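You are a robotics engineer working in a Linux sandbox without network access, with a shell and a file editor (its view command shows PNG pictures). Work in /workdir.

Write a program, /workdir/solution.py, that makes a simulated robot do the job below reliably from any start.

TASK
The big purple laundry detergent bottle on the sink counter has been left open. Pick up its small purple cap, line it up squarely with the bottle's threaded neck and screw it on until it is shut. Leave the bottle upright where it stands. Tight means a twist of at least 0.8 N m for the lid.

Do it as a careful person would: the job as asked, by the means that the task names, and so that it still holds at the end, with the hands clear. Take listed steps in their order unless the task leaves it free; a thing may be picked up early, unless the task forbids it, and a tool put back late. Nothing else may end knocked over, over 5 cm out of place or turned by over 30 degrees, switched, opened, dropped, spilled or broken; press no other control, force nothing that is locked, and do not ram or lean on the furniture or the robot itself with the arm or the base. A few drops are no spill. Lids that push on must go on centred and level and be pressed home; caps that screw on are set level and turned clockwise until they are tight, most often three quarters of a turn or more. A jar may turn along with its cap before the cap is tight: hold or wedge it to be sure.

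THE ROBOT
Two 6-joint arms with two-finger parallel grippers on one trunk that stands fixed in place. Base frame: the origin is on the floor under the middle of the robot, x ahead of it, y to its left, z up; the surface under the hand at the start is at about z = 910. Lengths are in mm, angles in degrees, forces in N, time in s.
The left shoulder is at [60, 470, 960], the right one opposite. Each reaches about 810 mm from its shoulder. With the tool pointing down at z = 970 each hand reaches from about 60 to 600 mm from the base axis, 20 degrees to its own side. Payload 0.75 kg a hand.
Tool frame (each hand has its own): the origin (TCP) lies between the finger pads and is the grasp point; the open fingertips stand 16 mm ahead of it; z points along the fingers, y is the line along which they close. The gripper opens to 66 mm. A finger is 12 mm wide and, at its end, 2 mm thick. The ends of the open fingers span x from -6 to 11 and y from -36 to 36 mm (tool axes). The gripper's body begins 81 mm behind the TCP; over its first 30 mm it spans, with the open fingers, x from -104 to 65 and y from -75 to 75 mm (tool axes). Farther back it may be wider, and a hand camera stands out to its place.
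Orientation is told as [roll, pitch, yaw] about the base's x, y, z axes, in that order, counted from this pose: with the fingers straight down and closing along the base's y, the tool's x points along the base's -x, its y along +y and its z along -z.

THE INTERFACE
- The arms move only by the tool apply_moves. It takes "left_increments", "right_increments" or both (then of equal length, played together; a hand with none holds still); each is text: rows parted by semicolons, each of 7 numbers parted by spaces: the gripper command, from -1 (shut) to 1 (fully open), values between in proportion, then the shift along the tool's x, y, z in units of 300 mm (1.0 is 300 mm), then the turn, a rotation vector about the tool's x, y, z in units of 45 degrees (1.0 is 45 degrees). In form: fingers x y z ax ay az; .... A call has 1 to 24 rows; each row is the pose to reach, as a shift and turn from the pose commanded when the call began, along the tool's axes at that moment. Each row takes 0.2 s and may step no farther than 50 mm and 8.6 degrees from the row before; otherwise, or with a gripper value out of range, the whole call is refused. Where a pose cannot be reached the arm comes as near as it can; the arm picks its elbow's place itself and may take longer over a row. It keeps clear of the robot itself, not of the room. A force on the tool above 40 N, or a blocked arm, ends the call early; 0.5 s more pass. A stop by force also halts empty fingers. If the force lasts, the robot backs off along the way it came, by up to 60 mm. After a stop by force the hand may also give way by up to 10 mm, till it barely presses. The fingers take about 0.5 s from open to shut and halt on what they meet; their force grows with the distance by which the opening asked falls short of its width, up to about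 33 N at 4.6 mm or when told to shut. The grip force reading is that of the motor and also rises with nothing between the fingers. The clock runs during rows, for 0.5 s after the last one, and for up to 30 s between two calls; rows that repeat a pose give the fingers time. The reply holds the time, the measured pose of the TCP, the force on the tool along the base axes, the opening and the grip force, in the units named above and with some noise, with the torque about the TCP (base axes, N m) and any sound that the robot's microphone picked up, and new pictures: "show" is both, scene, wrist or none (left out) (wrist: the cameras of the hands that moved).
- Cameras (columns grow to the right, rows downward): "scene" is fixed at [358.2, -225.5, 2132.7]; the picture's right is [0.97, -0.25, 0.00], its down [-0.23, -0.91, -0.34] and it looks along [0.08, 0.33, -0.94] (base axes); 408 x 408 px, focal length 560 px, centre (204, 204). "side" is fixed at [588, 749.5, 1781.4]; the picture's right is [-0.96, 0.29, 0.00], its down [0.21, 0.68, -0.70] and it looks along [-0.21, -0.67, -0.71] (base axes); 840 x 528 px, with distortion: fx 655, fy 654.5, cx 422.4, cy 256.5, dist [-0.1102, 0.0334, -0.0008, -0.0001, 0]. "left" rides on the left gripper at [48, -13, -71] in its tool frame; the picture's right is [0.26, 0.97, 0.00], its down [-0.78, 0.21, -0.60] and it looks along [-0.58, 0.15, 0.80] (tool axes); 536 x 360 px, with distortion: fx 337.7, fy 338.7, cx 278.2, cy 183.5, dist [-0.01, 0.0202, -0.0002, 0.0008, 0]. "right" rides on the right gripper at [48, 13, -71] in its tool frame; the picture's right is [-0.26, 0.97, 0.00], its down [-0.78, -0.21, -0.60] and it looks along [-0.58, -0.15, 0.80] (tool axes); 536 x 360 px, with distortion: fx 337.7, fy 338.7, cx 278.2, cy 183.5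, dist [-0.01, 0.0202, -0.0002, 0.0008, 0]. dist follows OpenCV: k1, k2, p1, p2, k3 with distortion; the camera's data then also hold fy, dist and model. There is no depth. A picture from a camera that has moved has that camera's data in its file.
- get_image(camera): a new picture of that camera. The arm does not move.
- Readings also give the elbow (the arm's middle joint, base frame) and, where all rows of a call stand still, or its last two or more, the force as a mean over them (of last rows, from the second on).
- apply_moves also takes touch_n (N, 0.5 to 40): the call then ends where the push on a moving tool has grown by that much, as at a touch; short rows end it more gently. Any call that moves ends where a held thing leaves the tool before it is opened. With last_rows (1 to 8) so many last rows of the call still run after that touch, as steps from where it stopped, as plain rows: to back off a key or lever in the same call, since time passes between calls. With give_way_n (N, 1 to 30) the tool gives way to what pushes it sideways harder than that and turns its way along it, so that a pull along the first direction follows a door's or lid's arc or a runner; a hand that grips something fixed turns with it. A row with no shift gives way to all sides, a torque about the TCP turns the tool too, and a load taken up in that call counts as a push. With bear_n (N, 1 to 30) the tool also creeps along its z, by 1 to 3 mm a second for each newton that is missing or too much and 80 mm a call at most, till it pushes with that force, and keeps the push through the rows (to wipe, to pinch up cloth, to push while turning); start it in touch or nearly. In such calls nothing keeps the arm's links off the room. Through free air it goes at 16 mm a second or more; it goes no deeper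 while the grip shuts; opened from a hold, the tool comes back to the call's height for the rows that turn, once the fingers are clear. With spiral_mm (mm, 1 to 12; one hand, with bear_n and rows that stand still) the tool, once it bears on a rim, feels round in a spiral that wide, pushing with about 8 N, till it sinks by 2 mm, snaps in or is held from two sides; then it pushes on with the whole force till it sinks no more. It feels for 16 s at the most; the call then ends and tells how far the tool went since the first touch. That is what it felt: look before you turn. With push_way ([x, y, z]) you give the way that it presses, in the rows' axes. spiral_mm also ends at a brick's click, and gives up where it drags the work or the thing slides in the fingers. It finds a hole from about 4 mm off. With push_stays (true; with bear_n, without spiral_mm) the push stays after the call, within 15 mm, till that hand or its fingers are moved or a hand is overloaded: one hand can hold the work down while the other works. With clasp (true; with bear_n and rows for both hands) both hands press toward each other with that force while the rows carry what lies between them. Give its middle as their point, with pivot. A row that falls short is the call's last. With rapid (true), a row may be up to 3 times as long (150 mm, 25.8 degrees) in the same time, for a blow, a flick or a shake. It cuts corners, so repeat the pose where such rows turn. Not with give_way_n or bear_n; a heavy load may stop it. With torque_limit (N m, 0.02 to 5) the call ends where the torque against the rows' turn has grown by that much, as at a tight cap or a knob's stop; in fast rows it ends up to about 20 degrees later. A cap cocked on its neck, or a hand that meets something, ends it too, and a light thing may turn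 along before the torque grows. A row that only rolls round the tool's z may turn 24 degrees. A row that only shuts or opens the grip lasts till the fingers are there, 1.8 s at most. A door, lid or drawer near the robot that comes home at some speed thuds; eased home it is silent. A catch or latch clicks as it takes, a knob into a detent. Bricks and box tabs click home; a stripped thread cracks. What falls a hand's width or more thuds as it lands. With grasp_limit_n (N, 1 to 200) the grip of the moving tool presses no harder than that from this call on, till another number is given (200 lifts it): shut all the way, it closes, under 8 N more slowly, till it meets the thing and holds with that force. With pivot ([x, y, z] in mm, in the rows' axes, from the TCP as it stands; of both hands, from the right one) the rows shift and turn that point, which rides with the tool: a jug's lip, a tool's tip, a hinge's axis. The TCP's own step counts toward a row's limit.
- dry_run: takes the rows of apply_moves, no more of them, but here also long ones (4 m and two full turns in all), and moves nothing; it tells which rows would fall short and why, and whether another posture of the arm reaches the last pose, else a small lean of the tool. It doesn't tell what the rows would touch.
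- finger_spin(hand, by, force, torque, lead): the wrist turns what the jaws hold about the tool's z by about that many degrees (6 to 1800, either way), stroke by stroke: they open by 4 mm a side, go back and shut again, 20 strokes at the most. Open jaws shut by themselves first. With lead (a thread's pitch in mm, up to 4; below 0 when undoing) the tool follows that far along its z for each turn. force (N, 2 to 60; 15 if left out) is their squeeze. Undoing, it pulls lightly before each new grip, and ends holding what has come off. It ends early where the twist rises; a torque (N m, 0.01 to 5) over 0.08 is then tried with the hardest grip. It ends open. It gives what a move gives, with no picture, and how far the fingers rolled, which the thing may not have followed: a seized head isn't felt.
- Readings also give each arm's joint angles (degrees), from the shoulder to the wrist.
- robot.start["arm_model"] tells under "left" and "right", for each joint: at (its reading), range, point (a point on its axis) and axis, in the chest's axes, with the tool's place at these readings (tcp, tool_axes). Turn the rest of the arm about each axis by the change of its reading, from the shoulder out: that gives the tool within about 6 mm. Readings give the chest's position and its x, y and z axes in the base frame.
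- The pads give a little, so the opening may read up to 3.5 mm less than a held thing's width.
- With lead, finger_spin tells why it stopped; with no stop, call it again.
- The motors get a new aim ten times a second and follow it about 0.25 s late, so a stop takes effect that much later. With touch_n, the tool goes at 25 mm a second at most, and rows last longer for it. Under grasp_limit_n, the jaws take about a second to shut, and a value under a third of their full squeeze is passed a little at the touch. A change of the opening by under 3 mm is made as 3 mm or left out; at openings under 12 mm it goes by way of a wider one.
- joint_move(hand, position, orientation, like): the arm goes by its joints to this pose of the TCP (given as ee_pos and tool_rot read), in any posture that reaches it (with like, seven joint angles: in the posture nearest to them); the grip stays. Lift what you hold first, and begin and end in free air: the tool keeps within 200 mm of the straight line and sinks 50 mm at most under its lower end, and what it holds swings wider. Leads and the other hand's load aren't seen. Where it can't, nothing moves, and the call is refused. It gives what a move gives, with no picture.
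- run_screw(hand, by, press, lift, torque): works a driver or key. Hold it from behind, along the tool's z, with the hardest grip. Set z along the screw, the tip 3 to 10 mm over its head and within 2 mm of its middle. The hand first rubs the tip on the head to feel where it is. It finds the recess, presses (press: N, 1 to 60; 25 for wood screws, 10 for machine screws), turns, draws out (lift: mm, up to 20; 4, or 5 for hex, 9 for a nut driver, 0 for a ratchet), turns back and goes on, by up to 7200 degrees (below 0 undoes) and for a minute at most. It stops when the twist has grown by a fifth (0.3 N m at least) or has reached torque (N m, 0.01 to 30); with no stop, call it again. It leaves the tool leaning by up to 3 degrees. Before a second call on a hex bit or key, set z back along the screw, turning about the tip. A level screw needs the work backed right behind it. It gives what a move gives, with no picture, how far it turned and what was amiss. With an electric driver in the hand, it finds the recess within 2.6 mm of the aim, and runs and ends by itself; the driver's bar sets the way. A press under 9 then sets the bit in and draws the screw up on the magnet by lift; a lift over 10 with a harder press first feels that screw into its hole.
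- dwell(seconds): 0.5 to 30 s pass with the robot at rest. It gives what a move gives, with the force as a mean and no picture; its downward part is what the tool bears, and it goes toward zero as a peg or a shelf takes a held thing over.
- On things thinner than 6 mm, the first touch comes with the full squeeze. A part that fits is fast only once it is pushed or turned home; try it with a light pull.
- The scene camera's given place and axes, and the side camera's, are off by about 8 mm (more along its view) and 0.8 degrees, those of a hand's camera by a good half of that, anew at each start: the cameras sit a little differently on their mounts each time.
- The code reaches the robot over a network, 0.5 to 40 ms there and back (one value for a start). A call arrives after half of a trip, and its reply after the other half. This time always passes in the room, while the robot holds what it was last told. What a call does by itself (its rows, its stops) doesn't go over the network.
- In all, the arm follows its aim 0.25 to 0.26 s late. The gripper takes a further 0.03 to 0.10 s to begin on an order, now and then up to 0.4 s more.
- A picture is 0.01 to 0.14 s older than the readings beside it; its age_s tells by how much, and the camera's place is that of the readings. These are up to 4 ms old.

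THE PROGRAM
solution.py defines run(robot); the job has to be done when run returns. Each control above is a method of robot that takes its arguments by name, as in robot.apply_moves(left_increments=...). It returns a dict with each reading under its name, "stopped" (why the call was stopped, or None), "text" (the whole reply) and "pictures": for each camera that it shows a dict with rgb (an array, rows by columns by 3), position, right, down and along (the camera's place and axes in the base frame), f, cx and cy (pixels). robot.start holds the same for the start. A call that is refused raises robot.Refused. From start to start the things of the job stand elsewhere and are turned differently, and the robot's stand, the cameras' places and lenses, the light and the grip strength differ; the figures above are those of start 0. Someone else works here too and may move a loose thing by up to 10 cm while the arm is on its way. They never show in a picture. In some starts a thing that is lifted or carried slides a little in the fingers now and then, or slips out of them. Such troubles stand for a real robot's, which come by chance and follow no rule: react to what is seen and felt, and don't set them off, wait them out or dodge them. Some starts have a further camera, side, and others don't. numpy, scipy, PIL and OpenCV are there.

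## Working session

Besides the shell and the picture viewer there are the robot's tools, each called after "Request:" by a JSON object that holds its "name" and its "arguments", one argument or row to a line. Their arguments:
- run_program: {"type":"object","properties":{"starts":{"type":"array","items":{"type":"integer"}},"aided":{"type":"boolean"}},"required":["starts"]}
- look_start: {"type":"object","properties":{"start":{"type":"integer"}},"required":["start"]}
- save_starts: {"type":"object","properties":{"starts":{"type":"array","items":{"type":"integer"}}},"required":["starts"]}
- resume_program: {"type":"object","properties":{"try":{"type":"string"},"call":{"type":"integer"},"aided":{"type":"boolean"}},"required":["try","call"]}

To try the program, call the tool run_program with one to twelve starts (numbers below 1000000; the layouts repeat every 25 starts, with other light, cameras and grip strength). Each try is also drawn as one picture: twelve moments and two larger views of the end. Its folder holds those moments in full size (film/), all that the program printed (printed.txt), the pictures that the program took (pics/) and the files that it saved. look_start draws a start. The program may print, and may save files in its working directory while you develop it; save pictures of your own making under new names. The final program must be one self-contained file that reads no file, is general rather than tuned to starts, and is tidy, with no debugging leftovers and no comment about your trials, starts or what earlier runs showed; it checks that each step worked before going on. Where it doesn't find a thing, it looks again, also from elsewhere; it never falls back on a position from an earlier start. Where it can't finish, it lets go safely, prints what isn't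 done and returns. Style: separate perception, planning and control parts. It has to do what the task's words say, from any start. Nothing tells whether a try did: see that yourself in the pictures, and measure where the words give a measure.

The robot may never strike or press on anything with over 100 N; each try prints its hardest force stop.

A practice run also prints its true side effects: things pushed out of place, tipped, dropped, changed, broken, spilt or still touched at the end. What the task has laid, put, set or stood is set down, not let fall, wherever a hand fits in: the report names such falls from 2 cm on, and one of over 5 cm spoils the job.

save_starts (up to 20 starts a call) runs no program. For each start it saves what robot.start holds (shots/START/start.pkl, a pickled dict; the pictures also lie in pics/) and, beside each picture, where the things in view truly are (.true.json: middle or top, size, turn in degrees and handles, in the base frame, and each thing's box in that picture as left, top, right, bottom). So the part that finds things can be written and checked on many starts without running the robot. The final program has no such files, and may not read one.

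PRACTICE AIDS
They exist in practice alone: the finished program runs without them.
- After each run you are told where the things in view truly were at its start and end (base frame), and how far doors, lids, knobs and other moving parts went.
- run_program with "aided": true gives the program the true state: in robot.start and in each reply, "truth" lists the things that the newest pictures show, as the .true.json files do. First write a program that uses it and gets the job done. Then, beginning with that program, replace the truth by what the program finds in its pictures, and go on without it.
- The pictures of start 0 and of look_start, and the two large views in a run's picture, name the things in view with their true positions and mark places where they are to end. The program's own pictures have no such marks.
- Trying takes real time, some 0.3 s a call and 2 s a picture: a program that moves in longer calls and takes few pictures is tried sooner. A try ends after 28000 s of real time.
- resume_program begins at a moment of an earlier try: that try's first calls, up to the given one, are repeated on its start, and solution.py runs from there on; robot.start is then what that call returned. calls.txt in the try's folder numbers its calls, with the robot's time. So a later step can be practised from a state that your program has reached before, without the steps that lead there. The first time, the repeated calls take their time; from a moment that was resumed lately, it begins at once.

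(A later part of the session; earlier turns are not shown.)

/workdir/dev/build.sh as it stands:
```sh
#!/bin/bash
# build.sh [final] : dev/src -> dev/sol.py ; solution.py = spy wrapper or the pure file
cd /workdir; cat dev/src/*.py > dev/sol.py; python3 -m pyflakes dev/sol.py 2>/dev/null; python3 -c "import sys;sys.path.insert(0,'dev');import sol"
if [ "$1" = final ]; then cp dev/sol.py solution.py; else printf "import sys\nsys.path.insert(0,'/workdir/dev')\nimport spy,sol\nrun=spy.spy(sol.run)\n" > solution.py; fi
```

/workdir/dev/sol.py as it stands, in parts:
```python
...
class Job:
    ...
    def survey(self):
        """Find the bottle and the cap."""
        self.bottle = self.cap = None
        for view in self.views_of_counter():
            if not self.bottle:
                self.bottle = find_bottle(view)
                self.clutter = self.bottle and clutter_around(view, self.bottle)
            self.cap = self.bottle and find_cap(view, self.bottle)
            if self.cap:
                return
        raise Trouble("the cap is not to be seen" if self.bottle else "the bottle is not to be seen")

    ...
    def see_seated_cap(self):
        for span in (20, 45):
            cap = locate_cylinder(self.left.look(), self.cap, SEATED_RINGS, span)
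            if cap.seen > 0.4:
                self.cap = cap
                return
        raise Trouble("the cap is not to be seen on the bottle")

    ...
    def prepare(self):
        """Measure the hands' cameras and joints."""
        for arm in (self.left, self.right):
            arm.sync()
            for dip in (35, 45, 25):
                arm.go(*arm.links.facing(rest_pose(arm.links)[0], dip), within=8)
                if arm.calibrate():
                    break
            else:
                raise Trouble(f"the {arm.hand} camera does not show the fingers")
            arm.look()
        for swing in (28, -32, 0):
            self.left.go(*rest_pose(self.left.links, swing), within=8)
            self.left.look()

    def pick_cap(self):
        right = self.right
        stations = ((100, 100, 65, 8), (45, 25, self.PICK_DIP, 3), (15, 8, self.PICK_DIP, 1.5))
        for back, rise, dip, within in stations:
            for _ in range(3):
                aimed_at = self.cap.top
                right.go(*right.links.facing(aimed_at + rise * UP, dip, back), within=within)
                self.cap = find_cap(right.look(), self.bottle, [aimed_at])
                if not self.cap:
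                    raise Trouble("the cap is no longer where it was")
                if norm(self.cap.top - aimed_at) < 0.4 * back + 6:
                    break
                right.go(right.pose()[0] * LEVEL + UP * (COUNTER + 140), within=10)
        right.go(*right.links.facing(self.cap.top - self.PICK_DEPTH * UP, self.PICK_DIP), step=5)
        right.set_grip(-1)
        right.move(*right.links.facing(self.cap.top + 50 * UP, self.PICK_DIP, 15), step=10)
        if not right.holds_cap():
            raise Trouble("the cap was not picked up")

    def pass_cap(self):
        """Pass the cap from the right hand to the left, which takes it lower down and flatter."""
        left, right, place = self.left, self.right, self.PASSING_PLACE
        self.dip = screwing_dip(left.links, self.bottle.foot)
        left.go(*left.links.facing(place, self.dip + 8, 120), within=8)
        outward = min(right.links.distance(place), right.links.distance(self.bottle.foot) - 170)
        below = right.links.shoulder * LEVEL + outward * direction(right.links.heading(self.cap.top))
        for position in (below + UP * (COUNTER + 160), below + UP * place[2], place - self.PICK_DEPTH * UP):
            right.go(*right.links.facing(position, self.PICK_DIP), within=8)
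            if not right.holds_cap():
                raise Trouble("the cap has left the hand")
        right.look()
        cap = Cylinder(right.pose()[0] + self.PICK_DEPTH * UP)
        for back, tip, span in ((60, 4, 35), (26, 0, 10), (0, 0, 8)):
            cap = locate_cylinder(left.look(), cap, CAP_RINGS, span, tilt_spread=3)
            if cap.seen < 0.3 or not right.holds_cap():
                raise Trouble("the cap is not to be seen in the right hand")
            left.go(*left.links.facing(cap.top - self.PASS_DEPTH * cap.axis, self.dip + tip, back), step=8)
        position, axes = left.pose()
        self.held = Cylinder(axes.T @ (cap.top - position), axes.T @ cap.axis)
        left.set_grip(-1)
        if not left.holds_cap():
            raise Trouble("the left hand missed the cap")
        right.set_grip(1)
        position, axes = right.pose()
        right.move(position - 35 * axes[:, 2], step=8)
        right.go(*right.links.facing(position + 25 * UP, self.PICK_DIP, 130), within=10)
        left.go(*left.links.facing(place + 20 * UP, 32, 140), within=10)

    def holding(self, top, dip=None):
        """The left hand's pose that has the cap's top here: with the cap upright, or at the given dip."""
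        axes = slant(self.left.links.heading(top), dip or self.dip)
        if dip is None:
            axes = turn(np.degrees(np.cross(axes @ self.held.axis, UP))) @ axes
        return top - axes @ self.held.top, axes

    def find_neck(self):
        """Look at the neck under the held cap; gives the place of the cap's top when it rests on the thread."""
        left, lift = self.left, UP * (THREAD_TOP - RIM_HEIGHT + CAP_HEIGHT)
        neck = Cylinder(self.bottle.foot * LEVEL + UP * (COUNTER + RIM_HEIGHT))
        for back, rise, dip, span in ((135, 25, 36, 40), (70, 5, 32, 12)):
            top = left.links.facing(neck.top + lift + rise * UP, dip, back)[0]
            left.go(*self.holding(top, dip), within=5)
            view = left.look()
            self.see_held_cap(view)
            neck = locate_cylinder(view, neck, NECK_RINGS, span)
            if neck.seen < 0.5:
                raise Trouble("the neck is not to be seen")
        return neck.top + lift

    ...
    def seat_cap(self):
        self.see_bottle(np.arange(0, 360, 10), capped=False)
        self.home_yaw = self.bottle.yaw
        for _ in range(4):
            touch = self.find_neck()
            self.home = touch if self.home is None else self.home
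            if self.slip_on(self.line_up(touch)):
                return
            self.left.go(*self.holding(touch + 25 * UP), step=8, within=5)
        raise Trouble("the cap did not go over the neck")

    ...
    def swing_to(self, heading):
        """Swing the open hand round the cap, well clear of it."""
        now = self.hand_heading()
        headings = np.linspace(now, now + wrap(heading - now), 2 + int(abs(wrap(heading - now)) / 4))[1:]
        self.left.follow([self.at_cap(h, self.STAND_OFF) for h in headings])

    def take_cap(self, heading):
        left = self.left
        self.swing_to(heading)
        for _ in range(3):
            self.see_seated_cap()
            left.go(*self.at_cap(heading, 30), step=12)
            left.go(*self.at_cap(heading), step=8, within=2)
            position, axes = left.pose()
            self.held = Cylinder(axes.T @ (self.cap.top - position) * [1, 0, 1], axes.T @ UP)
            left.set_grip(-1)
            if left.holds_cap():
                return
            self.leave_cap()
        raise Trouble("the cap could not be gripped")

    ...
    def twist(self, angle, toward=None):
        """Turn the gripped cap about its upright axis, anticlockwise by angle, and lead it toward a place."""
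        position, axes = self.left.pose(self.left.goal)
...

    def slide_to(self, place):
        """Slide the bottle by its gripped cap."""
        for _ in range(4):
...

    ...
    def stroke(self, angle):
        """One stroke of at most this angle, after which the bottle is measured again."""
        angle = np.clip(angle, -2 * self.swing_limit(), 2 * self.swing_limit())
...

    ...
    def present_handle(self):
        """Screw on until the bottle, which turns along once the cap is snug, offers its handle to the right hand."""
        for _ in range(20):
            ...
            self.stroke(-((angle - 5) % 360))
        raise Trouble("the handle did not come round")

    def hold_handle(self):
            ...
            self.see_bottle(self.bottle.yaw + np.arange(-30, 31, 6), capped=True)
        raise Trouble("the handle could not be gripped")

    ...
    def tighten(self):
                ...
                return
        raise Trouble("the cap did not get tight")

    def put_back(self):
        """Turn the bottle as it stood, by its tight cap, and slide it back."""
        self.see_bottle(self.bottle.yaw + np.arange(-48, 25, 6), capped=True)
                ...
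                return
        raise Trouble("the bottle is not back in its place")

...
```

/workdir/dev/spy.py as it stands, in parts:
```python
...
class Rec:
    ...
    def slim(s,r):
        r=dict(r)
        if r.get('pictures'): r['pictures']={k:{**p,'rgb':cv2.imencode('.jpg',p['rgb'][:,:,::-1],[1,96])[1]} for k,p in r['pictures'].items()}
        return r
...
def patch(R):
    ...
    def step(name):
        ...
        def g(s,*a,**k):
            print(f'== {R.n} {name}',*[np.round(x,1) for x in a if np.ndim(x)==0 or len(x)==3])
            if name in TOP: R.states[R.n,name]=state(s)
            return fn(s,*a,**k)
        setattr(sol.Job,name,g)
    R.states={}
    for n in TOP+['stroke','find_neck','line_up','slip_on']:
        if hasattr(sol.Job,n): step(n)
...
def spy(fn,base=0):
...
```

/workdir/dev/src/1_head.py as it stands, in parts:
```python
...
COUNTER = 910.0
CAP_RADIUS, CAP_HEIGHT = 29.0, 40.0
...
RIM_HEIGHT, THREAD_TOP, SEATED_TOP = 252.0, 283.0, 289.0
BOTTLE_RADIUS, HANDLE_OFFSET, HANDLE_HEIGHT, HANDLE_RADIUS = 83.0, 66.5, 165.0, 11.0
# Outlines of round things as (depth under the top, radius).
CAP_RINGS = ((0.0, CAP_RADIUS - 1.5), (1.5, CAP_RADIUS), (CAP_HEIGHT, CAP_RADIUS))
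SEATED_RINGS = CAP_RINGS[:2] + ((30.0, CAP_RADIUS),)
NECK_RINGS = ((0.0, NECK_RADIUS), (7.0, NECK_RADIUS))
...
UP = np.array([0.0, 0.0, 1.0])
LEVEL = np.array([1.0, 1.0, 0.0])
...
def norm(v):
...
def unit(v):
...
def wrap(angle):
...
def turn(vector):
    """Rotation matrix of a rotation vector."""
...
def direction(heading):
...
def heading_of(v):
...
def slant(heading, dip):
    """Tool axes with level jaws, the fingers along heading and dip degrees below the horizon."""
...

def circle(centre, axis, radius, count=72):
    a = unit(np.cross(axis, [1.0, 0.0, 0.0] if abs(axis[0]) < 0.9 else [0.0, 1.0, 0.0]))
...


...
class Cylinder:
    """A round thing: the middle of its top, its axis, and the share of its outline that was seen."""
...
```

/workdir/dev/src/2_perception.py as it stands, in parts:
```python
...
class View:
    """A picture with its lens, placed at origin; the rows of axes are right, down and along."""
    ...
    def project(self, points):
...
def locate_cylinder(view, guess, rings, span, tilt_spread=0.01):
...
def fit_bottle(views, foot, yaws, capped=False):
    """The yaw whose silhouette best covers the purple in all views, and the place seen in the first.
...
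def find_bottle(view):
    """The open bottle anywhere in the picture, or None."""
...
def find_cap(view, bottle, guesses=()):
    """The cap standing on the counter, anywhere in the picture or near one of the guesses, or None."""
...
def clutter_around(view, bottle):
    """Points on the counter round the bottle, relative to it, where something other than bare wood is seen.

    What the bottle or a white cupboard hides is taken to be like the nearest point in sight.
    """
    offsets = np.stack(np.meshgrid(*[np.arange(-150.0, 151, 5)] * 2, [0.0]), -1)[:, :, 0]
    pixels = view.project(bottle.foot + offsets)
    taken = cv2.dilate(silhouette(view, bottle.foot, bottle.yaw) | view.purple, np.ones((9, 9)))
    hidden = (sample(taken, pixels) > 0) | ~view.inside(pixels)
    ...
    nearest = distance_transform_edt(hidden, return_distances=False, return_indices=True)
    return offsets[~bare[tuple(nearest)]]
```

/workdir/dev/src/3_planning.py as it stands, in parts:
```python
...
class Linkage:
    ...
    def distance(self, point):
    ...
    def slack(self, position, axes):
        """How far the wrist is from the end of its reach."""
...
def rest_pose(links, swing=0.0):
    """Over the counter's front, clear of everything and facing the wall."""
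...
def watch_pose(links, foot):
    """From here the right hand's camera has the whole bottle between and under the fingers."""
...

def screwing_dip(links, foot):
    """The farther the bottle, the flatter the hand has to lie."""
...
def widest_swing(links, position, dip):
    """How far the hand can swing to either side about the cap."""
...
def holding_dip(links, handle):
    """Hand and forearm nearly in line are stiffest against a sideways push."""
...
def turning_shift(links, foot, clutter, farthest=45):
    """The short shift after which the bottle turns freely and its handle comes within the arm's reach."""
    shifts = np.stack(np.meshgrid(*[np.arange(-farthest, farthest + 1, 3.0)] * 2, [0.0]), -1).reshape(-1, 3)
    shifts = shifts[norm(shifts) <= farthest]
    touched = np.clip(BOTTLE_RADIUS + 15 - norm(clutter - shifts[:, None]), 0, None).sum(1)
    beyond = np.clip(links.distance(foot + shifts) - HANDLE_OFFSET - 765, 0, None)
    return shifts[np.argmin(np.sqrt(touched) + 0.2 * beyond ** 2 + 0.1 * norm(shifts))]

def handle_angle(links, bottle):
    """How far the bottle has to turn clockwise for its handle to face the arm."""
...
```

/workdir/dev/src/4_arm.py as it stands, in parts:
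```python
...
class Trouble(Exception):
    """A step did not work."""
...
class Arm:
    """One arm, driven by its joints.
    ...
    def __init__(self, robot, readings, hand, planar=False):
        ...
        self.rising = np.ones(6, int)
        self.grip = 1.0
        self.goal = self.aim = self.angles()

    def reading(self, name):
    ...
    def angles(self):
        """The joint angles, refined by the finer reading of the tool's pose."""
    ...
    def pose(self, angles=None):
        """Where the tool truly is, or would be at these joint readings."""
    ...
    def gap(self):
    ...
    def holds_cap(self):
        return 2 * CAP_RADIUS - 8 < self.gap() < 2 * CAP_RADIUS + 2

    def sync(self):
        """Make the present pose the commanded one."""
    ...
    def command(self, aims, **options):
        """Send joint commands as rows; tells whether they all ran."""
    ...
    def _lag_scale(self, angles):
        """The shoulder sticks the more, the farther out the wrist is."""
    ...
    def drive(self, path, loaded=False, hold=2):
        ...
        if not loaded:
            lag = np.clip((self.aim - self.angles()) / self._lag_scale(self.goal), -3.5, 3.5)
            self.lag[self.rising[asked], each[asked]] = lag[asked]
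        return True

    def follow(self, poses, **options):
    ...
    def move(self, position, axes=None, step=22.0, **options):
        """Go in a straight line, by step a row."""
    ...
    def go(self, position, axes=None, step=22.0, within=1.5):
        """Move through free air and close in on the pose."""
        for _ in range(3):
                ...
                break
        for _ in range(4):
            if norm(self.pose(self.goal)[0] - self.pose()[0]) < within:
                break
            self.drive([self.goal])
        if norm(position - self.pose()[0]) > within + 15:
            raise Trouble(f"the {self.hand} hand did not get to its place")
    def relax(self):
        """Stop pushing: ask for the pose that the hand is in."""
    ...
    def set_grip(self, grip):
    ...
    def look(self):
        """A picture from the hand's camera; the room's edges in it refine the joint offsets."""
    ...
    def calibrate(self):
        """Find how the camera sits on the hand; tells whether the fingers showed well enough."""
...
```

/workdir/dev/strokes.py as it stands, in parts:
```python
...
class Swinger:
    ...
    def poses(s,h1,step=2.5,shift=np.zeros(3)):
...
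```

```bash
cd /workdir; cp -r dev/src dev/src_v1; python3 - <<'E'
import re
def sub(f,a,b,n=1):
    s=open(f).read();assert s.count(a)>=1,(f,a);open(f,'w').write(s.replace(a,b) if n==0 else s.replace(a,b,n))
H,P,L,A,J=['/workdir/dev/src/'+x for x in('1_head.py','2_perception.py','3_planning.py','4_arm.py','5_job.py')]
sub(H,"CAP_RINGS = ((0.0, CAP_RADIUS - 1.5), (1.5, CAP_RADIUS), (CAP_HEIGHT, CAP_RADIUS))\nSEATED_RINGS = CAP_RINGS[:2] + ((30.0, CAP_RADIUS),)",
"CAP_RINGS = ((0.0, 27.0), (1.5, 28.6), (CAP_HEIGHT, 28.7))\nSEATED_RINGS = CAP_RINGS[:2] + ((30.0, 28.6),)")
sub(P,'''    """Points on the counter round the bottle, relative to it, where something other than bare wood is seen.
''','''    """Points on the counter round the bottle where something other than bare wood is seen.
''')
sub(P,'''    offsets = np.stack(np.meshgrid(*[np.arange(-150.0, 151, 5)] * 2, [0.0]), -1)[:, :, 0]
    pixels = view.project(bottle.foot + offsets)
''','''    points = bottle.foot + np.stack(np.meshgrid(*[np.arange(-240.0, 241, 5)] * 2, [0.0]), -1)[:, :, 0]
    pixels = view.project(points)
''')
sub(P,"return offsets[~bare[tuple(nearest)]]","return points[~bare[tuple(nearest)]]")
sub(L,'''def screwing_dip(''','''def picking_dip(links, top):
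    """The steepest that the hand can come down on the cap, which leaves the most room for the other hand."""
    return next((dip for dip in range(56, 30, -1) if links.slack(*links.facing(top, dip)) > 12), 30)


def screwing_dip(''')
sub(L,'''    """The short shift after which the bottle turns freely and its handle comes within the arm's reach."""
''','''    """The short shift after which the bottle turns freely and its handle comes within the arm's reach.

    The clutter is given relative to the foot.
    """
    clutter = clutter[norm(clutter * LEVEL) < BOTTLE_RADIUS + 15 + farthest] * LEVEL
''')
sub(A,'''        self.grip = 1.0
        self.goal''','''        self.grip, self.held = 1.0, Cylinder(np.zeros(3))
        self.goal''')
sub(A,'''        return 2 * CAP_RADIUS - 8 < self.gap() < 2 * CAP_RADIUS + 2
''','''        return self.grip < 0 and 2 * CAP_RADIUS - 8 < self.gap() < 2 * CAP_RADIUS + 2

    def note_cap(self, cap):
        """Remember how the cap sits in the hand."""
        position, axes = self.pose()
        self.held = Cylinder(axes.T @ (cap.top - position), axes.T @ cap.axis)

    def cap(self):
        """Where the cap in the hand is now."""
        position, axes = self.pose()
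        return Cylinder(position + axes @ self.held.top, axes @ self.held.axis)
''')
sub(A,'''            lag = np.clip((self.aim - self.angles()) / self._lag_scale(self.goal), -3.5, 3.5)
            self.lag[self.rising[asked], each[asked]] = lag[asked]
''','''            lag = np.clip((self.aim - self.angles()) / self._lag_scale(self.goal), -3.5, 3.5)
            self.lag[self.rising, each] += 0.5 * asked * (lag - self.lag[self.rising, each])
''')
sub(A,'''        """Move through free air and close in on the pose."""''','''        """Move through free air and close in on the pose; its height may be twice as far off as the rest."""''')
sub(A,'''        for _ in range(4):
            if norm(self.pose(self.goal)[0] - self.pose()[0]) < within:
''','''        for _ in range(5):
            if norm((self.pose(self.goal)[0] - self.pose()[0]) * [1, 1, 0.5]) < within:
''')
sub(A,"> within + 15:","> 2 * within + 15:")
sub(H,'''def circle(''','''def tilt_onto(a, b):
    """The least turn that takes the unit vector a to b."""
    normal = np.cross(a, b)
    return turn(np.degrees(np.arctan2(norm(normal), a @ b)) * normal / max(norm(normal), 1e-9))


def circle(''')
E
cat > dev/src/5_job.py <<'E'
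class Job:
    PASSING_PLACE = np.array([390.0, -95.0, COUNTER + 320])
    CARRYING_DIP = 15.0
    PICK_DEPTH, TURN_DEPTH = 4.0, 16.0
    STAND_OFF = 55.0
    HANDLE_WINDOW = (-18.0, 28.0)
    TIGHT, ENOUGH = 1.15, 0.9

    def __init__(self, robot):
        self.robot = robot
        readings = dict(robot.start)
        self.left = Arm(robot, readings, "left")
        self.right = Arm(robot, readings, "right", planar=True)
        self.bottle = self.cap = self.neck = self.clutter = None
        self.dip = self.home = self.home_yaw = self.stand = None
        self.seated = self.braced = False

    # Looking

    def fixed_view(self, camera="scene"):
        return View(self.robot.get_image(camera=camera)["pictures"][camera])

    def views_of_counter(self):
        for camera in ("scene", "side"):
            if camera in self.robot.start["pictures"]:
                yield self.fixed_view(camera)
        for heading in (35, 15, 55):
            position = self.right.links.shoulder + 380 * direction(heading) + 300 * UP
            self.right.go(position, slant(heading, 65), within=8)
            yield self.right.look()

    def survey(self):
        """Find the bottle and the loose cap."""
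        bottle = None
        for view in self.views_of_counter():
            bottle = bottle or find_bottle(view)
            if not bottle:
                continue
            if self.clutter is None:
                self.clutter = clutter_around(view, bottle)
            cap = find_cap(view, bottle)
            if cap:
                self.bottle, self.cap = bottle, cap
                return
        raise Trouble("the cap is not to be seen" if bottle else "the bottle is not to be seen")

    def see_bottle(self, yaws):
        """Measure the bottle's place and yaw from the right hand and from above; gives the latter view."""
        for _ in range(3):
            aimed_at = self.bottle.foot
            self.right.go(*watch_pose(self.right.links, aimed_at), within=10)
            views = [self.right.look(), self.fixed_view()]
            bottle = fit_bottle(views, aimed_at, yaws, self.seated)
            if bottle.match < 0.6:
                self.bottle = find_bottle(views[1]) or self.bottle
                continue
            self.bottle = fit_bottle(views, bottle.foot, bottle.yaw + np.arange(-6, 7, 2), self.seated)
            if norm((bottle.foot - aimed_at) * LEVEL) < 55:
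                return views[1]
        raise Trouble("the bottle is not to be seen")

    def see_held_cap(self, arm):
        """Measure how the cap sits in the hand; gives the view."""
        view = arm.look()
        for span in (8, 22):
            cap = locate_cylinder(view, arm.cap(), CAP_RINGS, span, tilt_spread=6)
            if not arm.holds_cap():
                break
            if cap.seen > 0.35:
                arm.note_cap(cap)
                return view
        raise Trouble(f"the cap is not to be seen in the {arm.hand} hand")

    def see_seated_cap(self):
        for span in (20, 45):
            cap = locate_cylinder(self.left.look(), self.cap, SEATED_RINGS, span)
            if cap.seen > 0.4:
                self.cap = cap
                return
        raise Trouble("the cap is not to be seen on the bottle")

    # Bringing the cap to the bottle

    def prepare(self):
        """Measure the hands' cameras and joints."""
        for arm in (self.left, self.right):
            arm.sync()
            for dip in (35, 45, 25):
                arm.go(*arm.links.facing(rest_pose(arm.links)[0], dip), within=8)
                if arm.calibrate():
                    break
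            else:
                raise Trouble(f"the {arm.hand} camera does not show the fingers")
            arm.look()
        for swing in (28, -32, 0):
            self.left.go(*rest_pose(self.left.links, swing), within=8)
            self.left.look()

    def pick_cap(self):
        right = self.right
        for back, rise, steeper, within in ((100, 100, 12, 8), (45, 25, 0, 3), (15, 8, 0, 1.5)):
            for _ in range(3):
                aimed_at, dip = self.cap.top, picking_dip(right.links, self.cap.top)
                right.go(*right.links.facing(aimed_at + rise * UP, dip + steeper, back), within=within)
                cap = find_cap(right.look(), self.bottle, [aimed_at])
                if not cap:
                    raise Trouble("the cap is no longer where it was")
                self.cap = cap
                if norm(cap.top - aimed_at) < 0.4 * back + 6:
                    break
                right.go(right.pose()[0] * LEVEL + UP * (COUNTER + 140), within=10)
        right.go(*right.links.facing(self.cap.top - self.PICK_DEPTH * UP, dip), step=5)
        right.note_cap(self.cap)
        right.set_grip(-1)
        right.move(right.pose()[0] + 14 * UP, step=2.5)
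        right.move(*right.links.facing(self.cap.top + 50 * UP, dip, 20), step=10)
        if not right.holds_cap():
            raise Trouble("the cap was not picked up")

    def pass_cap(self):
        """Pass the cap from the right hand to the left, whose fingers go in flat under the right ones."""
        left, right, place = self.left, self.right, self.PASSING_PLACE
        left.links.planar, dip = True, picking_dip(right.links, self.cap.top)
        left.go(*left.links.facing(place, self.CARRYING_DIP + 15, 120), within=8)
        outward = min(right.links.distance(place), right.links.distance(self.bottle.foot) - 170)
        below = right.links.shoulder * LEVEL + outward * direction(right.links.heading(right.pose()[0]))
        for position in (below + UP * (COUNTER + 160), below + UP * place[2], place):
            right.go(*right.links.facing(position, dip), within=8)
            if not right.holds_cap():
                raise Trouble("the cap has left the right hand")
        self.see_held_cap(right)
        cap = right.cap()
        depth = np.clip((cap.top - right.pose()[0]) @ cap.axis + 20, 20, 27)
        for back, steeper, span, within in ((62, 8, 35, 3), (32, 2, 10, 1.2), (4, 0, 8, 1.5)):
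            cap = locate_cylinder(left.look(), cap, CAP_RINGS, span, tilt_spread=4)
            if cap.seen < 0.3 or not right.holds_cap():
                raise Trouble("the cap is not to be seen in the right hand")
            position, axes = left.links.facing(cap.top - depth * cap.axis, self.CARRYING_DIP + steeper, back)
            left.go(position, tilt_onto(UP, cap.axis) @ axes, step=8, within=within)
        left.note_cap(cap)
        left.set_grip(-1)
        if not left.holds_cap():
            left.set_grip(1)
            left.move(*left.links.facing(position, self.CARRYING_DIP, 60), step=8)
            raise Trouble("the left hand missed the cap")
        right.relax()
        right.set_grip(1)
        position, axes = right.pose()
        right.move(position - 20 * axes[:, 2] - 15 * direction(right.links.heading(position)), step=8)
        right.go(*right.links.facing(position + 25 * UP, 50, 130), within=10)
        left.go(*left.links.facing(place + 20 * UP, 30, 140), within=10)

    def holding(self, top, dip=None):
        """The left hand's pose that has the cap's top here: with the cap upright, or at the given dip."""
        axes = slant(self.left.links.heading(top), dip or self.CARRYING_DIP)
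        if dip is None:
            axes = tilt_onto(axes @ self.left.held.axis, UP) @ axes
        return top - axes @ self.left.held.top, axes

    def find_neck(self):
        """Look at the neck under the held cap; gives the place of the cap's top when it rests on the thread."""
        left, lift = self.left, UP * (THREAD_TOP - RIM_HEIGHT + CAP_HEIGHT)
        neck = Cylinder(self.bottle.foot * LEVEL + UP * (COUNTER + RIM_HEIGHT))
        for back, rise, dip, span in ((135, 25, 32, 40), (75, 8, 28, 12)):
            top = left.links.facing(neck.top + lift + rise * UP, dip, back)[0]
            left.go(*self.holding(top, dip), within=4)
            neck = locate_cylinder(self.see_held_cap(left), neck, NECK_RINGS, span)
            if neck.seen < 0.5:
                raise Trouble("the neck is not to be seen")
        return neck.top + lift

    def line_up(self, touch):
        """Bring the cap over the neck; the right hand's camera checks from the side how far out it is."""
        left, out = self.left, direction(self.left.links.heading(touch))
        left.go(*self.holding(touch + 16 * UP - 55 * out), within=4)
        self.see_held_cap(left)
        for weight in (0.6, 0.4, 0.3, 0.2):
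            left.go(*self.holding(touch + 10 * UP), step=10, within=1)
            self.see_held_cap(left)
            view, top = self.right.look(), left.cap().top
            neck = locate_cylinder(view, Cylinder(self.bottle.foot + RIM_HEIGHT * UP), NECK_RINGS, 15)
            guess = neck.top + top - touch + UP * (THREAD_TOP - RIM_HEIGHT + CAP_HEIGHT)
            cap = locate_cylinder(view, Cylinder(guess), CAP_RINGS, 10)
            if min(neck.seen, cap.seen) > 0.3:
                sight = heading_of(neck.top - view.origin)
                across = direction(sight + 90)
                aside = np.radians(wrap(heading_of(cap.top - view.origin) - sight)) * norm(neck.top - view.origin)
                touch = touch + weight * out * ((top - touch) @ across - aside) / (out @ across)
            if norm((top - touch) * LEVEL) < 1.2:
                break
        return touch

    def slip_on(self, touch):
        """Lower the cap; if it stands on the neck's edge, circle lightly until it sinks. Tells whether it did."""
        left = self.left
        left.move(*self.holding(touch - 12 * UP), step=2, loaded=True)
        for radius in (1.5, 3.0, 4.5):
            if left.cap().top[2] < touch[2] - 7:
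                break
            left.follow([self.holding(p) for p in circle(touch - 14 * UP, UP, radius, 16)], loaded=True)
        if left.cap().top[2] > touch[2] - 7:
            return False
        seat = left.cap().top * LEVEL + UP * (touch[2] - THREAD_TOP - CAP_HEIGHT + SEATED_TOP)
        left.move(*self.holding(seat - 6 * UP), step=3, loaded=True)
        return left.cap().top[2] < seat[2] + 12

    def seat_cap(self):
        """Set the cap over the neck and leave it there; plan where the bottle can be turned and held."""
        left = self.left
        overhead = self.see_bottle(np.arange(0, 360, 10))
        touch = self.find_neck()
        if self.home is None:
            self.home, self.home_yaw = touch, self.bottle.yaw
            clutter = self.clutter - fit_bottle([overhead], self.bottle.foot, [self.bottle.yaw]).foot
            self.stand = touch + turning_shift(self.right.links, self.bottle.foot, clutter)
        if not self.slip_on(self.line_up(touch)):
            left.move(left.pose()[0] * LEVEL + UP * self.holding(touch + 20 * UP)[0][2], step=4, loaded=True)
            raise Trouble("the cap did not go over the neck")
        self.seated, self.dip = True, screwing_dip(left.links, self.bottle.foot)
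        self.leave_cap()

    def put_cap_on(self):
        if not self.left.holds_cap():
            if not self.right.holds_cap():
                self.withdraw()
                self.survey()
                self.pick_cap()
            self.pass_cap()
        self.seat_cap()

    # Turning the seated cap

    def at_cap(self, heading, back=0.0):
        return (self.cap.top - self.TURN_DEPTH * UP - back * direction(heading),
                slant(heading, self.dip + 6 * back / self.STAND_OFF))

    def hand_heading(self):
        return heading_of(self.left.pose(self.left.goal)[1][:, 1]) - 90

    def swing_to(self, heading):
        """Swing the open hand round the cap, well clear of it."""
        self.left.links.planar, now = False, self.hand_heading()
        headings = np.linspace(now, now + wrap(heading - now), 2 + int(abs(wrap(heading - now)) / 4))[1:]
        self.left.follow([self.at_cap(h, self.STAND_OFF) for h in headings])

    def take_cap(self, heading):
        left = self.left
        self.swing_to(heading)
        for _ in range(3):
            self.see_seated_cap()
            left.go(*self.at_cap(heading, 30), step=12)
            left.go(*self.at_cap(heading), step=8, within=2)
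            left.note_cap(self.cap)
            left.held.top[1] = 0
            left.set_grip(-1)
            if left.holds_cap():
                return
            self.leave_cap()
        raise Trouble("the cap could not be gripped")

    def leave_cap(self):
        left = self.left
        left.relax()
        left.set_grip(1)
        self.cap, heading = Cylinder(left.cap().top), self.hand_heading()
        left.move(left.pose()[0] - 28 * direction(heading), step=7)
        left.move(*self.at_cap(heading, self.STAND_OFF), step=12)

    def twist(self, angle, toward=None):
        """Turn the gripped cap about its upright axis, anticlockwise by angle, and lead it toward a place."""
        left = self.left
        position, axes = left.pose(left.goal)
        top = position + axes @ left.held.top
        shift = np.zeros(3) if toward is None else (toward - top) * LEVEL
        count = 1 + int(max(abs(angle) / 2.5, norm(shift) / 3))
        turns = [(s, turn(UP * angle * s) @ axes) for s in np.arange(1, count + 1) / count]
        return left.follow([(top + shift * s - r @ left.held.top, r) for s, r in turns], loaded=True)

    def slide_to(self, place):
        """Slide the bottle by its gripped cap."""
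        for _ in range(4):
            miss = (place - self.left.cap().top) * LEVEL
            if norm(miss) < 3:
                break
            self.left.move(self.left.pose(self.left.goal)[0] + miss, step=4, loaded=True)

    def swing_limit(self):
        places = (self.cap.top, self.stand * LEVEL + self.cap.top * UP)
        return min(widest_swing(self.left.links, top - self.TURN_DEPTH * UP, self.dip) for top in places)

    def stroke(self, angle):
        """One stroke of at most this angle, after which the bottle is measured again."""
        angle = np.clip(angle, -2 * self.swing_limit(), 2 * self.swing_limit())
        self.take_cap(self.left.links.heading(self.cap.top) - angle / 2)
        self.twist(angle, self.stand)
        self.slide_to(self.stand)
        self.leave_cap()
        self.see_bottle(self.bottle.yaw + np.arange(min(angle, 0) - 18, max(angle, 0) + 19, 6))

    def present_handle(self):
        """Screw on until the bottle, which turns along once the cap is snug, offers its handle to the right hand."""
        self.stroke(-60)
        for _ in range(20):
            angle = handle_angle(self.right.links, self.bottle)
            if self.HANDLE_WINDOW[0] < angle < self.HANDLE_WINDOW[1]:
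                return
            self.stroke(-((angle - 5) % 360))
        raise Trouble("the handle did not come round")

    def hold_handle(self):
        right = self.right
        for _ in range(3):
            dip = holding_dip(right.links, self.bottle.handle)
            right.go(*right.links.facing(self.bottle.handle, dip, 110), within=5)
            seen = fit_bottle([right.look()], self.bottle.foot, [self.bottle.yaw], capped=True)
            handle = seen.handle if seen.match > 0.7 else self.bottle.handle
            self.braced = True
            right.set_grip(0.64)
            right.go(*right.links.facing(handle, dip, 35), within=2)
            right.go(*right.links.facing(handle, dip), step=7, within=3)
            right.set_grip(-1)
            if 2 * HANDLE_RADIUS - 8 < right.gap() < 2 * HANDLE_RADIUS + 5:
                return
            self.leave_handle()
            self.see_bottle(self.bottle.yaw + np.arange(-30, 31, 6))
        raise Trouble("the handle could not be gripped")

    def leave_handle(self):
        right = self.right
        right.relax()
        right.set_grip(0.64)
        position, axes = right.pose()
        right.move(position - 45 * axes[:, 2], step=8)
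        right.move(position - 110 * axes[:, 2])
        right.set_grip(1)
        self.braced = False

    def idle_twists(self, headings):
        """What the left arm's own friction adds to the twist that it reads at each heading after the first."""
        twists = []
        for heading in headings:
            self.swing_to(heading)
            twists.append(self.left.reading("torque")[2])
        return np.convolve(np.pad(twists[1:], 1, "edge"), np.ones(3) / 3, "valid")

    def hard_stroke(self, heading, idle_twists, step):
        """Turn in small steps until the cap is tight, while the right hand leans against it; gives the twists."""
        left, right = self.left, self.right
        self.take_cap(heading)
        right.relax()
        rest, lean, twists = right.angles()[0], 0.0, [0.0]
        for idle in idle_twists:
            if twists[-1] > self.TIGHT or not self.twist(-step):
                break
            twists.append(left.reading("torque")[2] - idle)
            push = np.clip(2 * (rest - right.angles()[0]), -0.8, 0.8)
            if twists[-1] <= self.TIGHT and abs(push) > 0.2 and abs(lean + push) < 4.5:
                lean += push
                right.command([right.aim + np.eye(6)[0] * push * s for s in (0.5, 1, 1)])
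        left.relax()
        right.relax()
        self.leave_cap()
        return twists

    def tighten(self, step=4.0):
        """Where the fingers slip before the full twist, it will do that they keep up enough for a long way."""
        facing = self.left.links.heading(self.cap.top)
        headings = np.arange(facing + 15, facing - self.swing_limit() - 1, -step)
        idle_twists, enough = self.idle_twists(headings), 0
        for _ in range(12):
            twists = np.array(self.hard_stroke(headings[0], idle_twists, step))
            enough += (twists > self.ENOUGH).sum()
            if twists[-1] > self.TIGHT or enough >= 8:
                return
        raise Trouble("the cap did not get tight")

    def screw_tight(self):
        self.present_handle()
        self.hold_handle()
        self.tighten()
        self.leave_handle()

    def put_back(self):
        """Turn the bottle as it stood, by its tight cap, and slide it back."""
        self.see_bottle(self.bottle.yaw + np.arange(-48, 25, 6))
        for _ in range(8):
            angle = wrap(self.home_yaw - self.bottle.yaw)
            if abs(angle) <= 8:
                if norm((self.cap.top - self.home) * LEVEL) <= 8:
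                    return
                self.stand = self.home
            self.stroke(angle)
        raise Trouble("the bottle is not back in its place")

    # The whole job

    def withdraw(self):
        """Take both hands, open, to their resting poses."""
        for arm in (self.left, self.right):
            (position, axes), rest = arm.pose(), rest_pose(arm.links)
            if arm.grip < 1:
                arm.set_grip(1)
            if norm(position - rest[0]) > 40:
                arm.move(position - 50 * unit(axes[:, 2] * LEVEL) + UP * max(0, rest[0][2] - position[2]))
                arm.go(*rest, within=20)

    def free_bottle(self):
        if self.seated and self.left.grip < 1:
            self.leave_cap()
        if self.braced:
            self.leave_handle()

    def insist(self, step, tries):
        for left_over in reversed(range(tries)):
            try:
                return step()
            except (Trouble, self.robot.Refused) as trouble:
                print(f"Trouble: {trouble}.")
                self.free_bottle()
                if not left_over:
                    raise

    def do(self):
        self.insist(self.survey, 2)
        self.insist(self.prepare, 2)
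        self.insist(self.put_cap_on, 7)
        self.insist(self.screw_tight, 3)
        self.insist(self.put_back, 3)
        self.withdraw()


def run(robot):
    Job(robot).do()
E
sed -i "s/^TOP=.*/TOP='survey prepare pick_cap pass_cap seat_cap present_handle hold_handle tighten leave_handle put_back withdraw'.split()/" dev/spy.py
sed -i "s/\['stroke','find_neck','line_up','slip_on'\]/['stroke','find_neck','line_up','slip_on','hard_stroke']/" dev/spy.py
python3 - <<'E'
s=open('/workdir/dev/spy.py').read()
s=s.replace("            return fn(s,*a,**k)\n","            o=fn(s,*a,**k)\n            if name in('hard_stroke','slip_on'): print('=>',R.n,name,np.round(o,2).tolist())\n            return o\n")
s=s.replace("if np.ndim(x)==0 or len(x)==3","if np.ndim(x)==0 or len(x)==3 and name!='hard_stroke'")
open('/workdir/dev/spy.py','w').write(s)
E
bash dev/build.sh
```

```text
(no output)
```

Request:
{"name": "run_program", "arguments": {
  "starts": [0,1,2,3,5,6,7,8],
  "aided": true
}}

```text
start 0: the program ran to its end; ended at 128 s after 77 calls; force stops 0; side effects: detergent/cap is still touched; picture: runs/024_start0/film.png
truly, at the start (base frame, mm): laundry detergent middle [541.0, 192.0, 1051.0], turned -33.0 degrees; dish cloth middle [530.0, -640.0, 911.0], its own corners [[709.0, -767.0, 911.0], [660.0, -471.0, 911.0], [359.0, -515.0, 911.0], [411.0, -814.0, 911.0]], 100% lying open; dinner plate middle [510.0, -250.0, 920.0], turned 90.0 degrees
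truly, at the end (base frame, mm): laundry detergent middle [541.0, 192.0, 1051.0], turned -33.0 degrees; lid middle [536.0, 198.0, 1213.0], turned 129.0 degrees; sponge middle [450.0, 20.0, 926.0]; dinner plate middle [510.0, -250.0, 920.0], turned 90.0 degrees; mug middle [758.0, -66.0, 958.0], turned 130.0 degrees; tap spout middle [789.0, 545.0, 1182.0], turned to 0.0 degrees (shut 0.0, open 60.0); candles drawer middle [846.0, 315.0, 1500.0], slid to 0.0 (shut 0.0, open 95.0)
truly, parts that move: tap spout turns from 0 (shut) to 60 (open) degrees: 0 at the start, 0 to 0 on the way, 0 at the end; candles drawer slides from 0 (shut) to 95 (open) mm: 0 at the start, 0 to 0 on the way, 0 at the end
EXC UFuncTypeError(<ufunc 'multiply'>, 'same_kind', dtype('float64'), dtype('bool'), 2) at 77

start 1: the program ran to its end; ended at 97 s after 62 calls; force stops 0; side effects: detergent/cap is still touched; picture: runs/024_start1/film.png
truly, at the start (base frame, mm): laundry detergent middle [572.0, 76.0, 1051.0], turned 172.0 degrees; dinner plate middle [460.0, -300.0, 920.0], turned 90.0 degrees; dish cloth middle [480.0, -690.0, 911.0], its own corners [[659.0, -817.0, 911.0], [610.0, -521.0, 911.0], [309.0, -565.0, 911.0], [361.0, -864.0, 911.0]], 100% lying open; tap spout middle [739.0, 495.0, 1182.0], turned to 0.0 degrees (shut 0.0, open 60.0)
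truly, at the end (base frame, mm): laundry detergent middle [572.0, 76.0, 1051.0], turned 172.0 degrees; lid middle [572.0, 76.0, 1179.0], turned 121.0 degrees; sponge middle [400.0, -30.0, 926.0]; dinner plate middle [460.0, -300.0, 920.0], turned 90.0 degrees; mug middle [708.0, -116.0, 958.0], turned 130.0 degrees; candles drawer middle [796.0, 265.0, 1500.0], slid to 0.0 (shut 0.0, open 95.0); tap spout middle [739.0, 495.0, 1182.0], turned to 0.0 degrees (shut 0.0, open 60.0)
truly, parts that move: tap spout turns from 0 (shut) to 60 (open) degrees: 0 at the start, 0 to 0 on the way, 0 at the end; candles drawer slides from 0 (shut) to 95 (open) mm: 0 at the start, 0 to 0 on the way, 0 at the end
EXC UFuncTypeError(<ufunc 'multiply'>, 'same_kind', dtype('float64'), dtype('bool'), 2) at 62

start 2: the program ran to its end; ended at 121 s after 79 calls; force stops 1, the hardest at 40 N; side effects: detergent/cap is still touched; picture: runs/024_start2/film.png
truly, at the start (base frame, mm): laundry detergent middle [416.0, 144.0, 1051.0], turned -33.0 degrees; dinner plate middle [460.0, -300.0, 920.0], turned 90.0 degrees; dish cloth middle [480.0, -690.0, 911.0], its own corners [[659.0, -817.0, 911.0], [610.0, -521.0, 911.0], [309.0, -565.0, 911.0], [361.0, -864.0, 911.0]], 100% lying open; tap spout middle [739.0, 495.0, 1182.0], turned to 0.0 degrees (shut 0.0, open 60.0)
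truly, at the end (base frame, mm): laundry detergent middle [417.0, 145.0, 1051.0], turned -34.0 degrees; lid middle [418.0, 145.0, 1180.0], turned 117.0 degrees; sponge middle [400.0, -30.0, 926.0]; dinner plate middle [460.0, -300.0, 920.0], turned 90.0 degrees; dishwasher program dial middle [280.0, -160.0, 777.0], turned to 0.0 degrees (shut 0.0, open 240.0)
truly, parts that move: tap spout turns from 0 (shut) to 60 (open) degrees: 0 at the start, 0 to 0 on the way, 0 at the end; dishwasher program dial turns from 0 (shut) to 240 (open) degrees: 0 at the start, 0 to 0 on the way, 0 at the end
EXC UFuncTypeError(<ufunc 'multiply'>, 'same_kind', dtype('float64'), dtype('bool'), 2) at 79

start 3: the program ran to its end; ended at 103 s after 64 calls; force stops 0; side effects: detergent/cap is still touched; picture: runs/024_start3/film.png
truly, at the start (base frame, mm): laundry detergent middle [614.0, 172.0, 1051.0], turned 2.0 degrees; dish cloth middle [480.0, -640.0, 911.0], its own corners [[659.0, -767.0, 911.0], [610.0, -471.0, 911.0], [309.0, -515.0, 911.0], [361.0, -814.0, 911.0]], 100% lying open; dinner plate middle [460.0, -250.0, 920.0], turned 90.0 degrees; kitchen roll middle [600.0, -760.0, 1026.0], turned 90.0 degrees; tap spout middle [739.0, 545.0, 1182.0], turned to 0.0 degrees (shut 0.0, open 60.0)
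truly, at the end (base frame, mm): laundry detergent middle [616.0, 172.0, 1051.0], turned 2.0 degrees; lid middle [616.0, 172.0, 1179.0], turned 130.0 degrees; sponge middle [400.0, 20.0, 926.0]; dinner plate middle [460.0, -250.0, 920.0], turned 90.0 degrees; mug middle [708.0, -66.0, 958.0], turned 130.0 degrees; tap spout middle [739.0, 545.0, 1182.0], turned to 0.0 degrees (shut 0.0, open 60.0); candles drawer middle [796.0, 315.0, 1500.0], slid to 0.0 (shut 0.0, open 95.0); tap lever middle [817.0, 485.0, 982.0], turned to 0.0 degrees (shut 0.0, open 40.0)
truly, parts that move: tap spout turns from 0 (shut) to 60 (open) degrees: 0 at the start, 0 to 0 on the way, 0 at the end; candles drawer slides from 0 (shut) to 95 (open) mm: 0 at the start, 0 to 0 on the way, 0 at the end; tap lever turns from 0 (shut) to 40 (open) degrees: 0 at the start, 0 to 0 on the way, 0 at the end; ginger drawer slides from 0 (shut) to 95 (open) mm: 0 at the start, 0 to 0 on the way, 0 at the end; bouillon drawer slides from 0 (shut) to 95 (open) mm: 0 at the start, 0 to 0 on the way, 0 at the end
EXC UFuncTypeError(<ufunc 'multiply'>, 'same_kind', dtype('float64'), dtype('bool'), 2) at 64

start 5: the program ran to its end; ended at 123 s after 78 calls; force stops 1, the hardest at 40 N; side effects: detergent/cap is still touched; picture: runs/024_start5/film.png
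truly, at the start (base frame, mm): laundry detergent middle [502.0, 111.0, 1052.0], turned 37.0 degrees; dinner plate middle [460.0, -350.0, 920.0], turned 90.0 degrees; dish cloth middle [480.0, -740.0, 911.0], its own corners [[659.0, -867.0, 911.0], [610.0, -571.0, 911.0], [309.0, -615.0, 911.0], [361.0, -914.0, 911.0]], 100% lying open; tap spout middle [739.0, 445.0, 1182.0], turned to 0.0 degrees (shut 0.0, open 60.0); lid middle [520.0, -150.0, 930.0], turned 90.0 degrees
truly, at the end (base frame, mm): laundry detergent middle [501.0, 112.0, 1052.0], turned 37.0 degrees; lid middle [501.0, 115.0, 1214.0], turned 118.0 degrees; sponge middle [400.0, -80.0, 926.0]; dishwasher power button middle [289.0, -150.0, 771.0], slid to -0.0 (shut 0.0, open 2.0); dinner plate middle [460.0, -350.0, 920.0], turned 90.0 degrees; dishwasher program dial middle [280.0, -210.0, 777.0], turned to 0.0 degrees (shut 0.0, open 240.0); tap spout middle [739.0, 445.0, 1182.0], turned to 0.0 degrees (shut 0.0, open 60.0); candles drawer middle [796.0, 215.0, 1500.0], slid to -0.0 (shut 0.0, open 95.0); mug middle [708.0, -166.0, 958.0], turned 130.0 degrees
truly, parts that move: tap spout turns from 0 (shut) to 60 (open) degrees: 0 at the start, 0 to 0 on the way, 0 at the end; dishwasher program dial turns from 0 (shut) to 240 (open) degrees: 0 at the start, 0 to 0 on the way, 0 at the end; dishwasher power button slides from 0 (shut) to 2 (open) mm: -0 at the start, -0 to -0 on the way, -0 at the end; candles drawer slides from 0 (shut) to 95 (open) mm: -0 at the start, -0 to -0 on the way, -0 at the end
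EXC UFuncTypeError(<ufunc 'multiply'>, 'same_kind', dtype('float64'), dtype('bool'), 2) at 78

start 6: the program ran to its end; ended at 128 s after 82 calls; force stops 0; side effects: detergent/cap is still touched; picture: runs/024_start6/film.png
truly, at the start (base frame, mm): laundry detergent middle [637.0, 147.0, 1051.0], turned 117.0 degrees; dinner plate middle [460.0, -300.0, 920.0], turned 90.0 degrees; dish cloth middle [480.0, -690.0, 911.0], its own corners [[659.0, -817.0, 911.0], [610.0, -521.0, 911.0], [309.0, -565.0, 911.0], [361.0, -864.0, 911.0]], 100% lying open; tap spout middle [739.0, 495.0, 1182.0], turned to 0.0 degrees (shut 0.0, open 60.0)
truly, at the end (base frame, mm): laundry detergent middle [646.0, 144.0, 1051.0], turned 111.0 degrees; lid middle [632.0, 147.0, 1213.0], turned 129.0 degrees; sponge middle [400.0, -30.0, 926.0]; dinner plate middle [460.0, -300.0, 920.0], turned 90.0 degrees; mug middle [708.0, -116.0, 958.0], turned 130.0 degrees; candles drawer middle [796.0, 265.0, 1500.0], slid to -0.0 (shut 0.0, open 95.0); tap spout middle [739.0, 495.0, 1182.0], turned to 0.0 degrees (shut 0.0, open 60.0); tap lever middle [817.0, 435.0, 982.0], turned to 0.0 degrees (shut 0.0, open 40.0); bouillon drawer middle [796.0, 415.0, 1500.0], slid to 0.0 (shut 0.0, open 95.0); ginger drawer middle [796.0, 265.0, 1592.0], slid to 0.0 (shut 0.0, open 95.0)
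truly, parts that move: tap spout turns from 0 (shut) to 60 (open) degrees: 0 at the start, 0 to 0 on the way, 0 at the end; candles drawer slides from 0 (shut) to 95 (open) mm: -0 at the start, -0 to -0 on the way, -0 at the end; bouillon drawer slides from 0 (shut) to 95 (open) mm: 0 at the start, 0 to 0 on the way, 0 at the end; tap lever turns from 0 (shut) to 40 (open) degrees: 0 at the start, 0 to 0 on the way, 0 at the end; ginger drawer slides from 0 (shut) to 95 (open) mm: 0 at the start, 0 to 0 on the way, 0 at the end
EXC UFuncTypeError(<ufunc 'multiply'>, 'same_kind', dtype('float64'), dtype('bool'), 2) at 82

start 7: the program ran to its end; ended at 112 s after 67 calls; force stops 0; side effects: detergent/cap is still touched; picture: runs/024_start7/film.png
truly, at the start (base frame, mm): laundry detergent middle [624.0, 170.0, 1051.0], turned 139.0 degrees; dish cloth middle [530.0, -590.0, 911.0], its own corners [[709.0, -717.0, 911.0], [660.0, -421.0, 911.0], [359.0, -465.0, 911.0], [411.0, -764.0, 911.0]], 100% lying open; dinner plate middle [510.0, -200.0, 920.0], turned 90.0 degrees; kitchen roll middle [650.0, -710.0, 1026.0], turned 90.0 degrees
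truly, at the end (base frame, mm): laundry detergent middle [624.0, 170.0, 1052.0], turned 136.0 degrees; lid middle [620.0, 171.0, 1213.0], turned 126.0 degrees; sponge middle [450.0, 70.0, 926.0]; dinner plate middle [510.0, -200.0, 920.0], turned 90.0 degrees; mug middle [758.0, -16.0, 958.0], turned 130.0 degrees
truly, parts that move: tap spout turns from 0 (shut) to 60 (open) degrees: 0 at the start, 0 to 0 on the way, 0 at the end; candles drawer slides from 0 (shut) to 95 (open) mm: 0 at the start, 0 to 0 on the way, 0 at the end
EXC UFuncTypeError(<ufunc 'multiply'>, 'same_kind', dtype('float64'), dtype('bool'), 2) at 67

start 8: the program ran to its end; ended at 98 s after 61 calls; force stops 0; side effects: detergent/cap is still touched; picture: runs/024_start8/film.png
truly, at the start (base frame, mm): laundry detergent middle [530.0, 129.0, 1051.0], turned 172.0 degrees; dinner plate middle [460.0, -300.0, 920.0], turned 90.0 degrees; dish cloth middle [480.0, -690.0, 911.0], its own corners [[659.0, -817.0, 911.0], [610.0, -521.0, 911.0], [309.0, -565.0, 911.0], [361.0, -864.0, 911.0]], 100% lying open; tap spout middle [739.0, 495.0, 1182.0], turned to 0.0 degrees (shut 0.0, open 60.0)
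truly, at the end (base frame, mm): laundry detergent middle [529.0, 130.0, 1051.0], turned 172.0 degrees; lid middle [530.0, 129.0, 1180.0], turned 123.0 degrees; sponge middle [400.0, -30.0, 926.0]; dinner plate middle [460.0, -300.0, 920.0], turned 90.0 degrees; dishwasher program dial middle [280.0, -160.0, 777.0], turned to 0.0 degrees (shut 0.0, open 240.0); mug middle [708.0, -116.0, 958.0], turned 130.0 degrees; tap spout middle [739.0, 495.0, 1182.0], turned to 0.0 degrees (shut 0.0, open 60.0); candles drawer middle [796.0, 265.0, 1500.0], slid to -0.0 (shut 0.0, open 95.0)
truly, parts that move: tap spout turns from 0 (shut) to 60 (open) degrees: 0 at the start, 0 to 0 on the way, 0 at the end; dishwasher program dial turns from 0 (shut) to 240 (open) degrees: 0 at the start, 0 to 0 on the way, 0 at the end; candles drawer slides from 0 (shut) to 95 (open) mm: -0 at the start, -0 to -0 on the way, -0 at the end
EXC UFuncTypeError(<ufunc 'multiply'>, 'same_kind', dtype('float64'), dtype('bool'), 2) at 61
```

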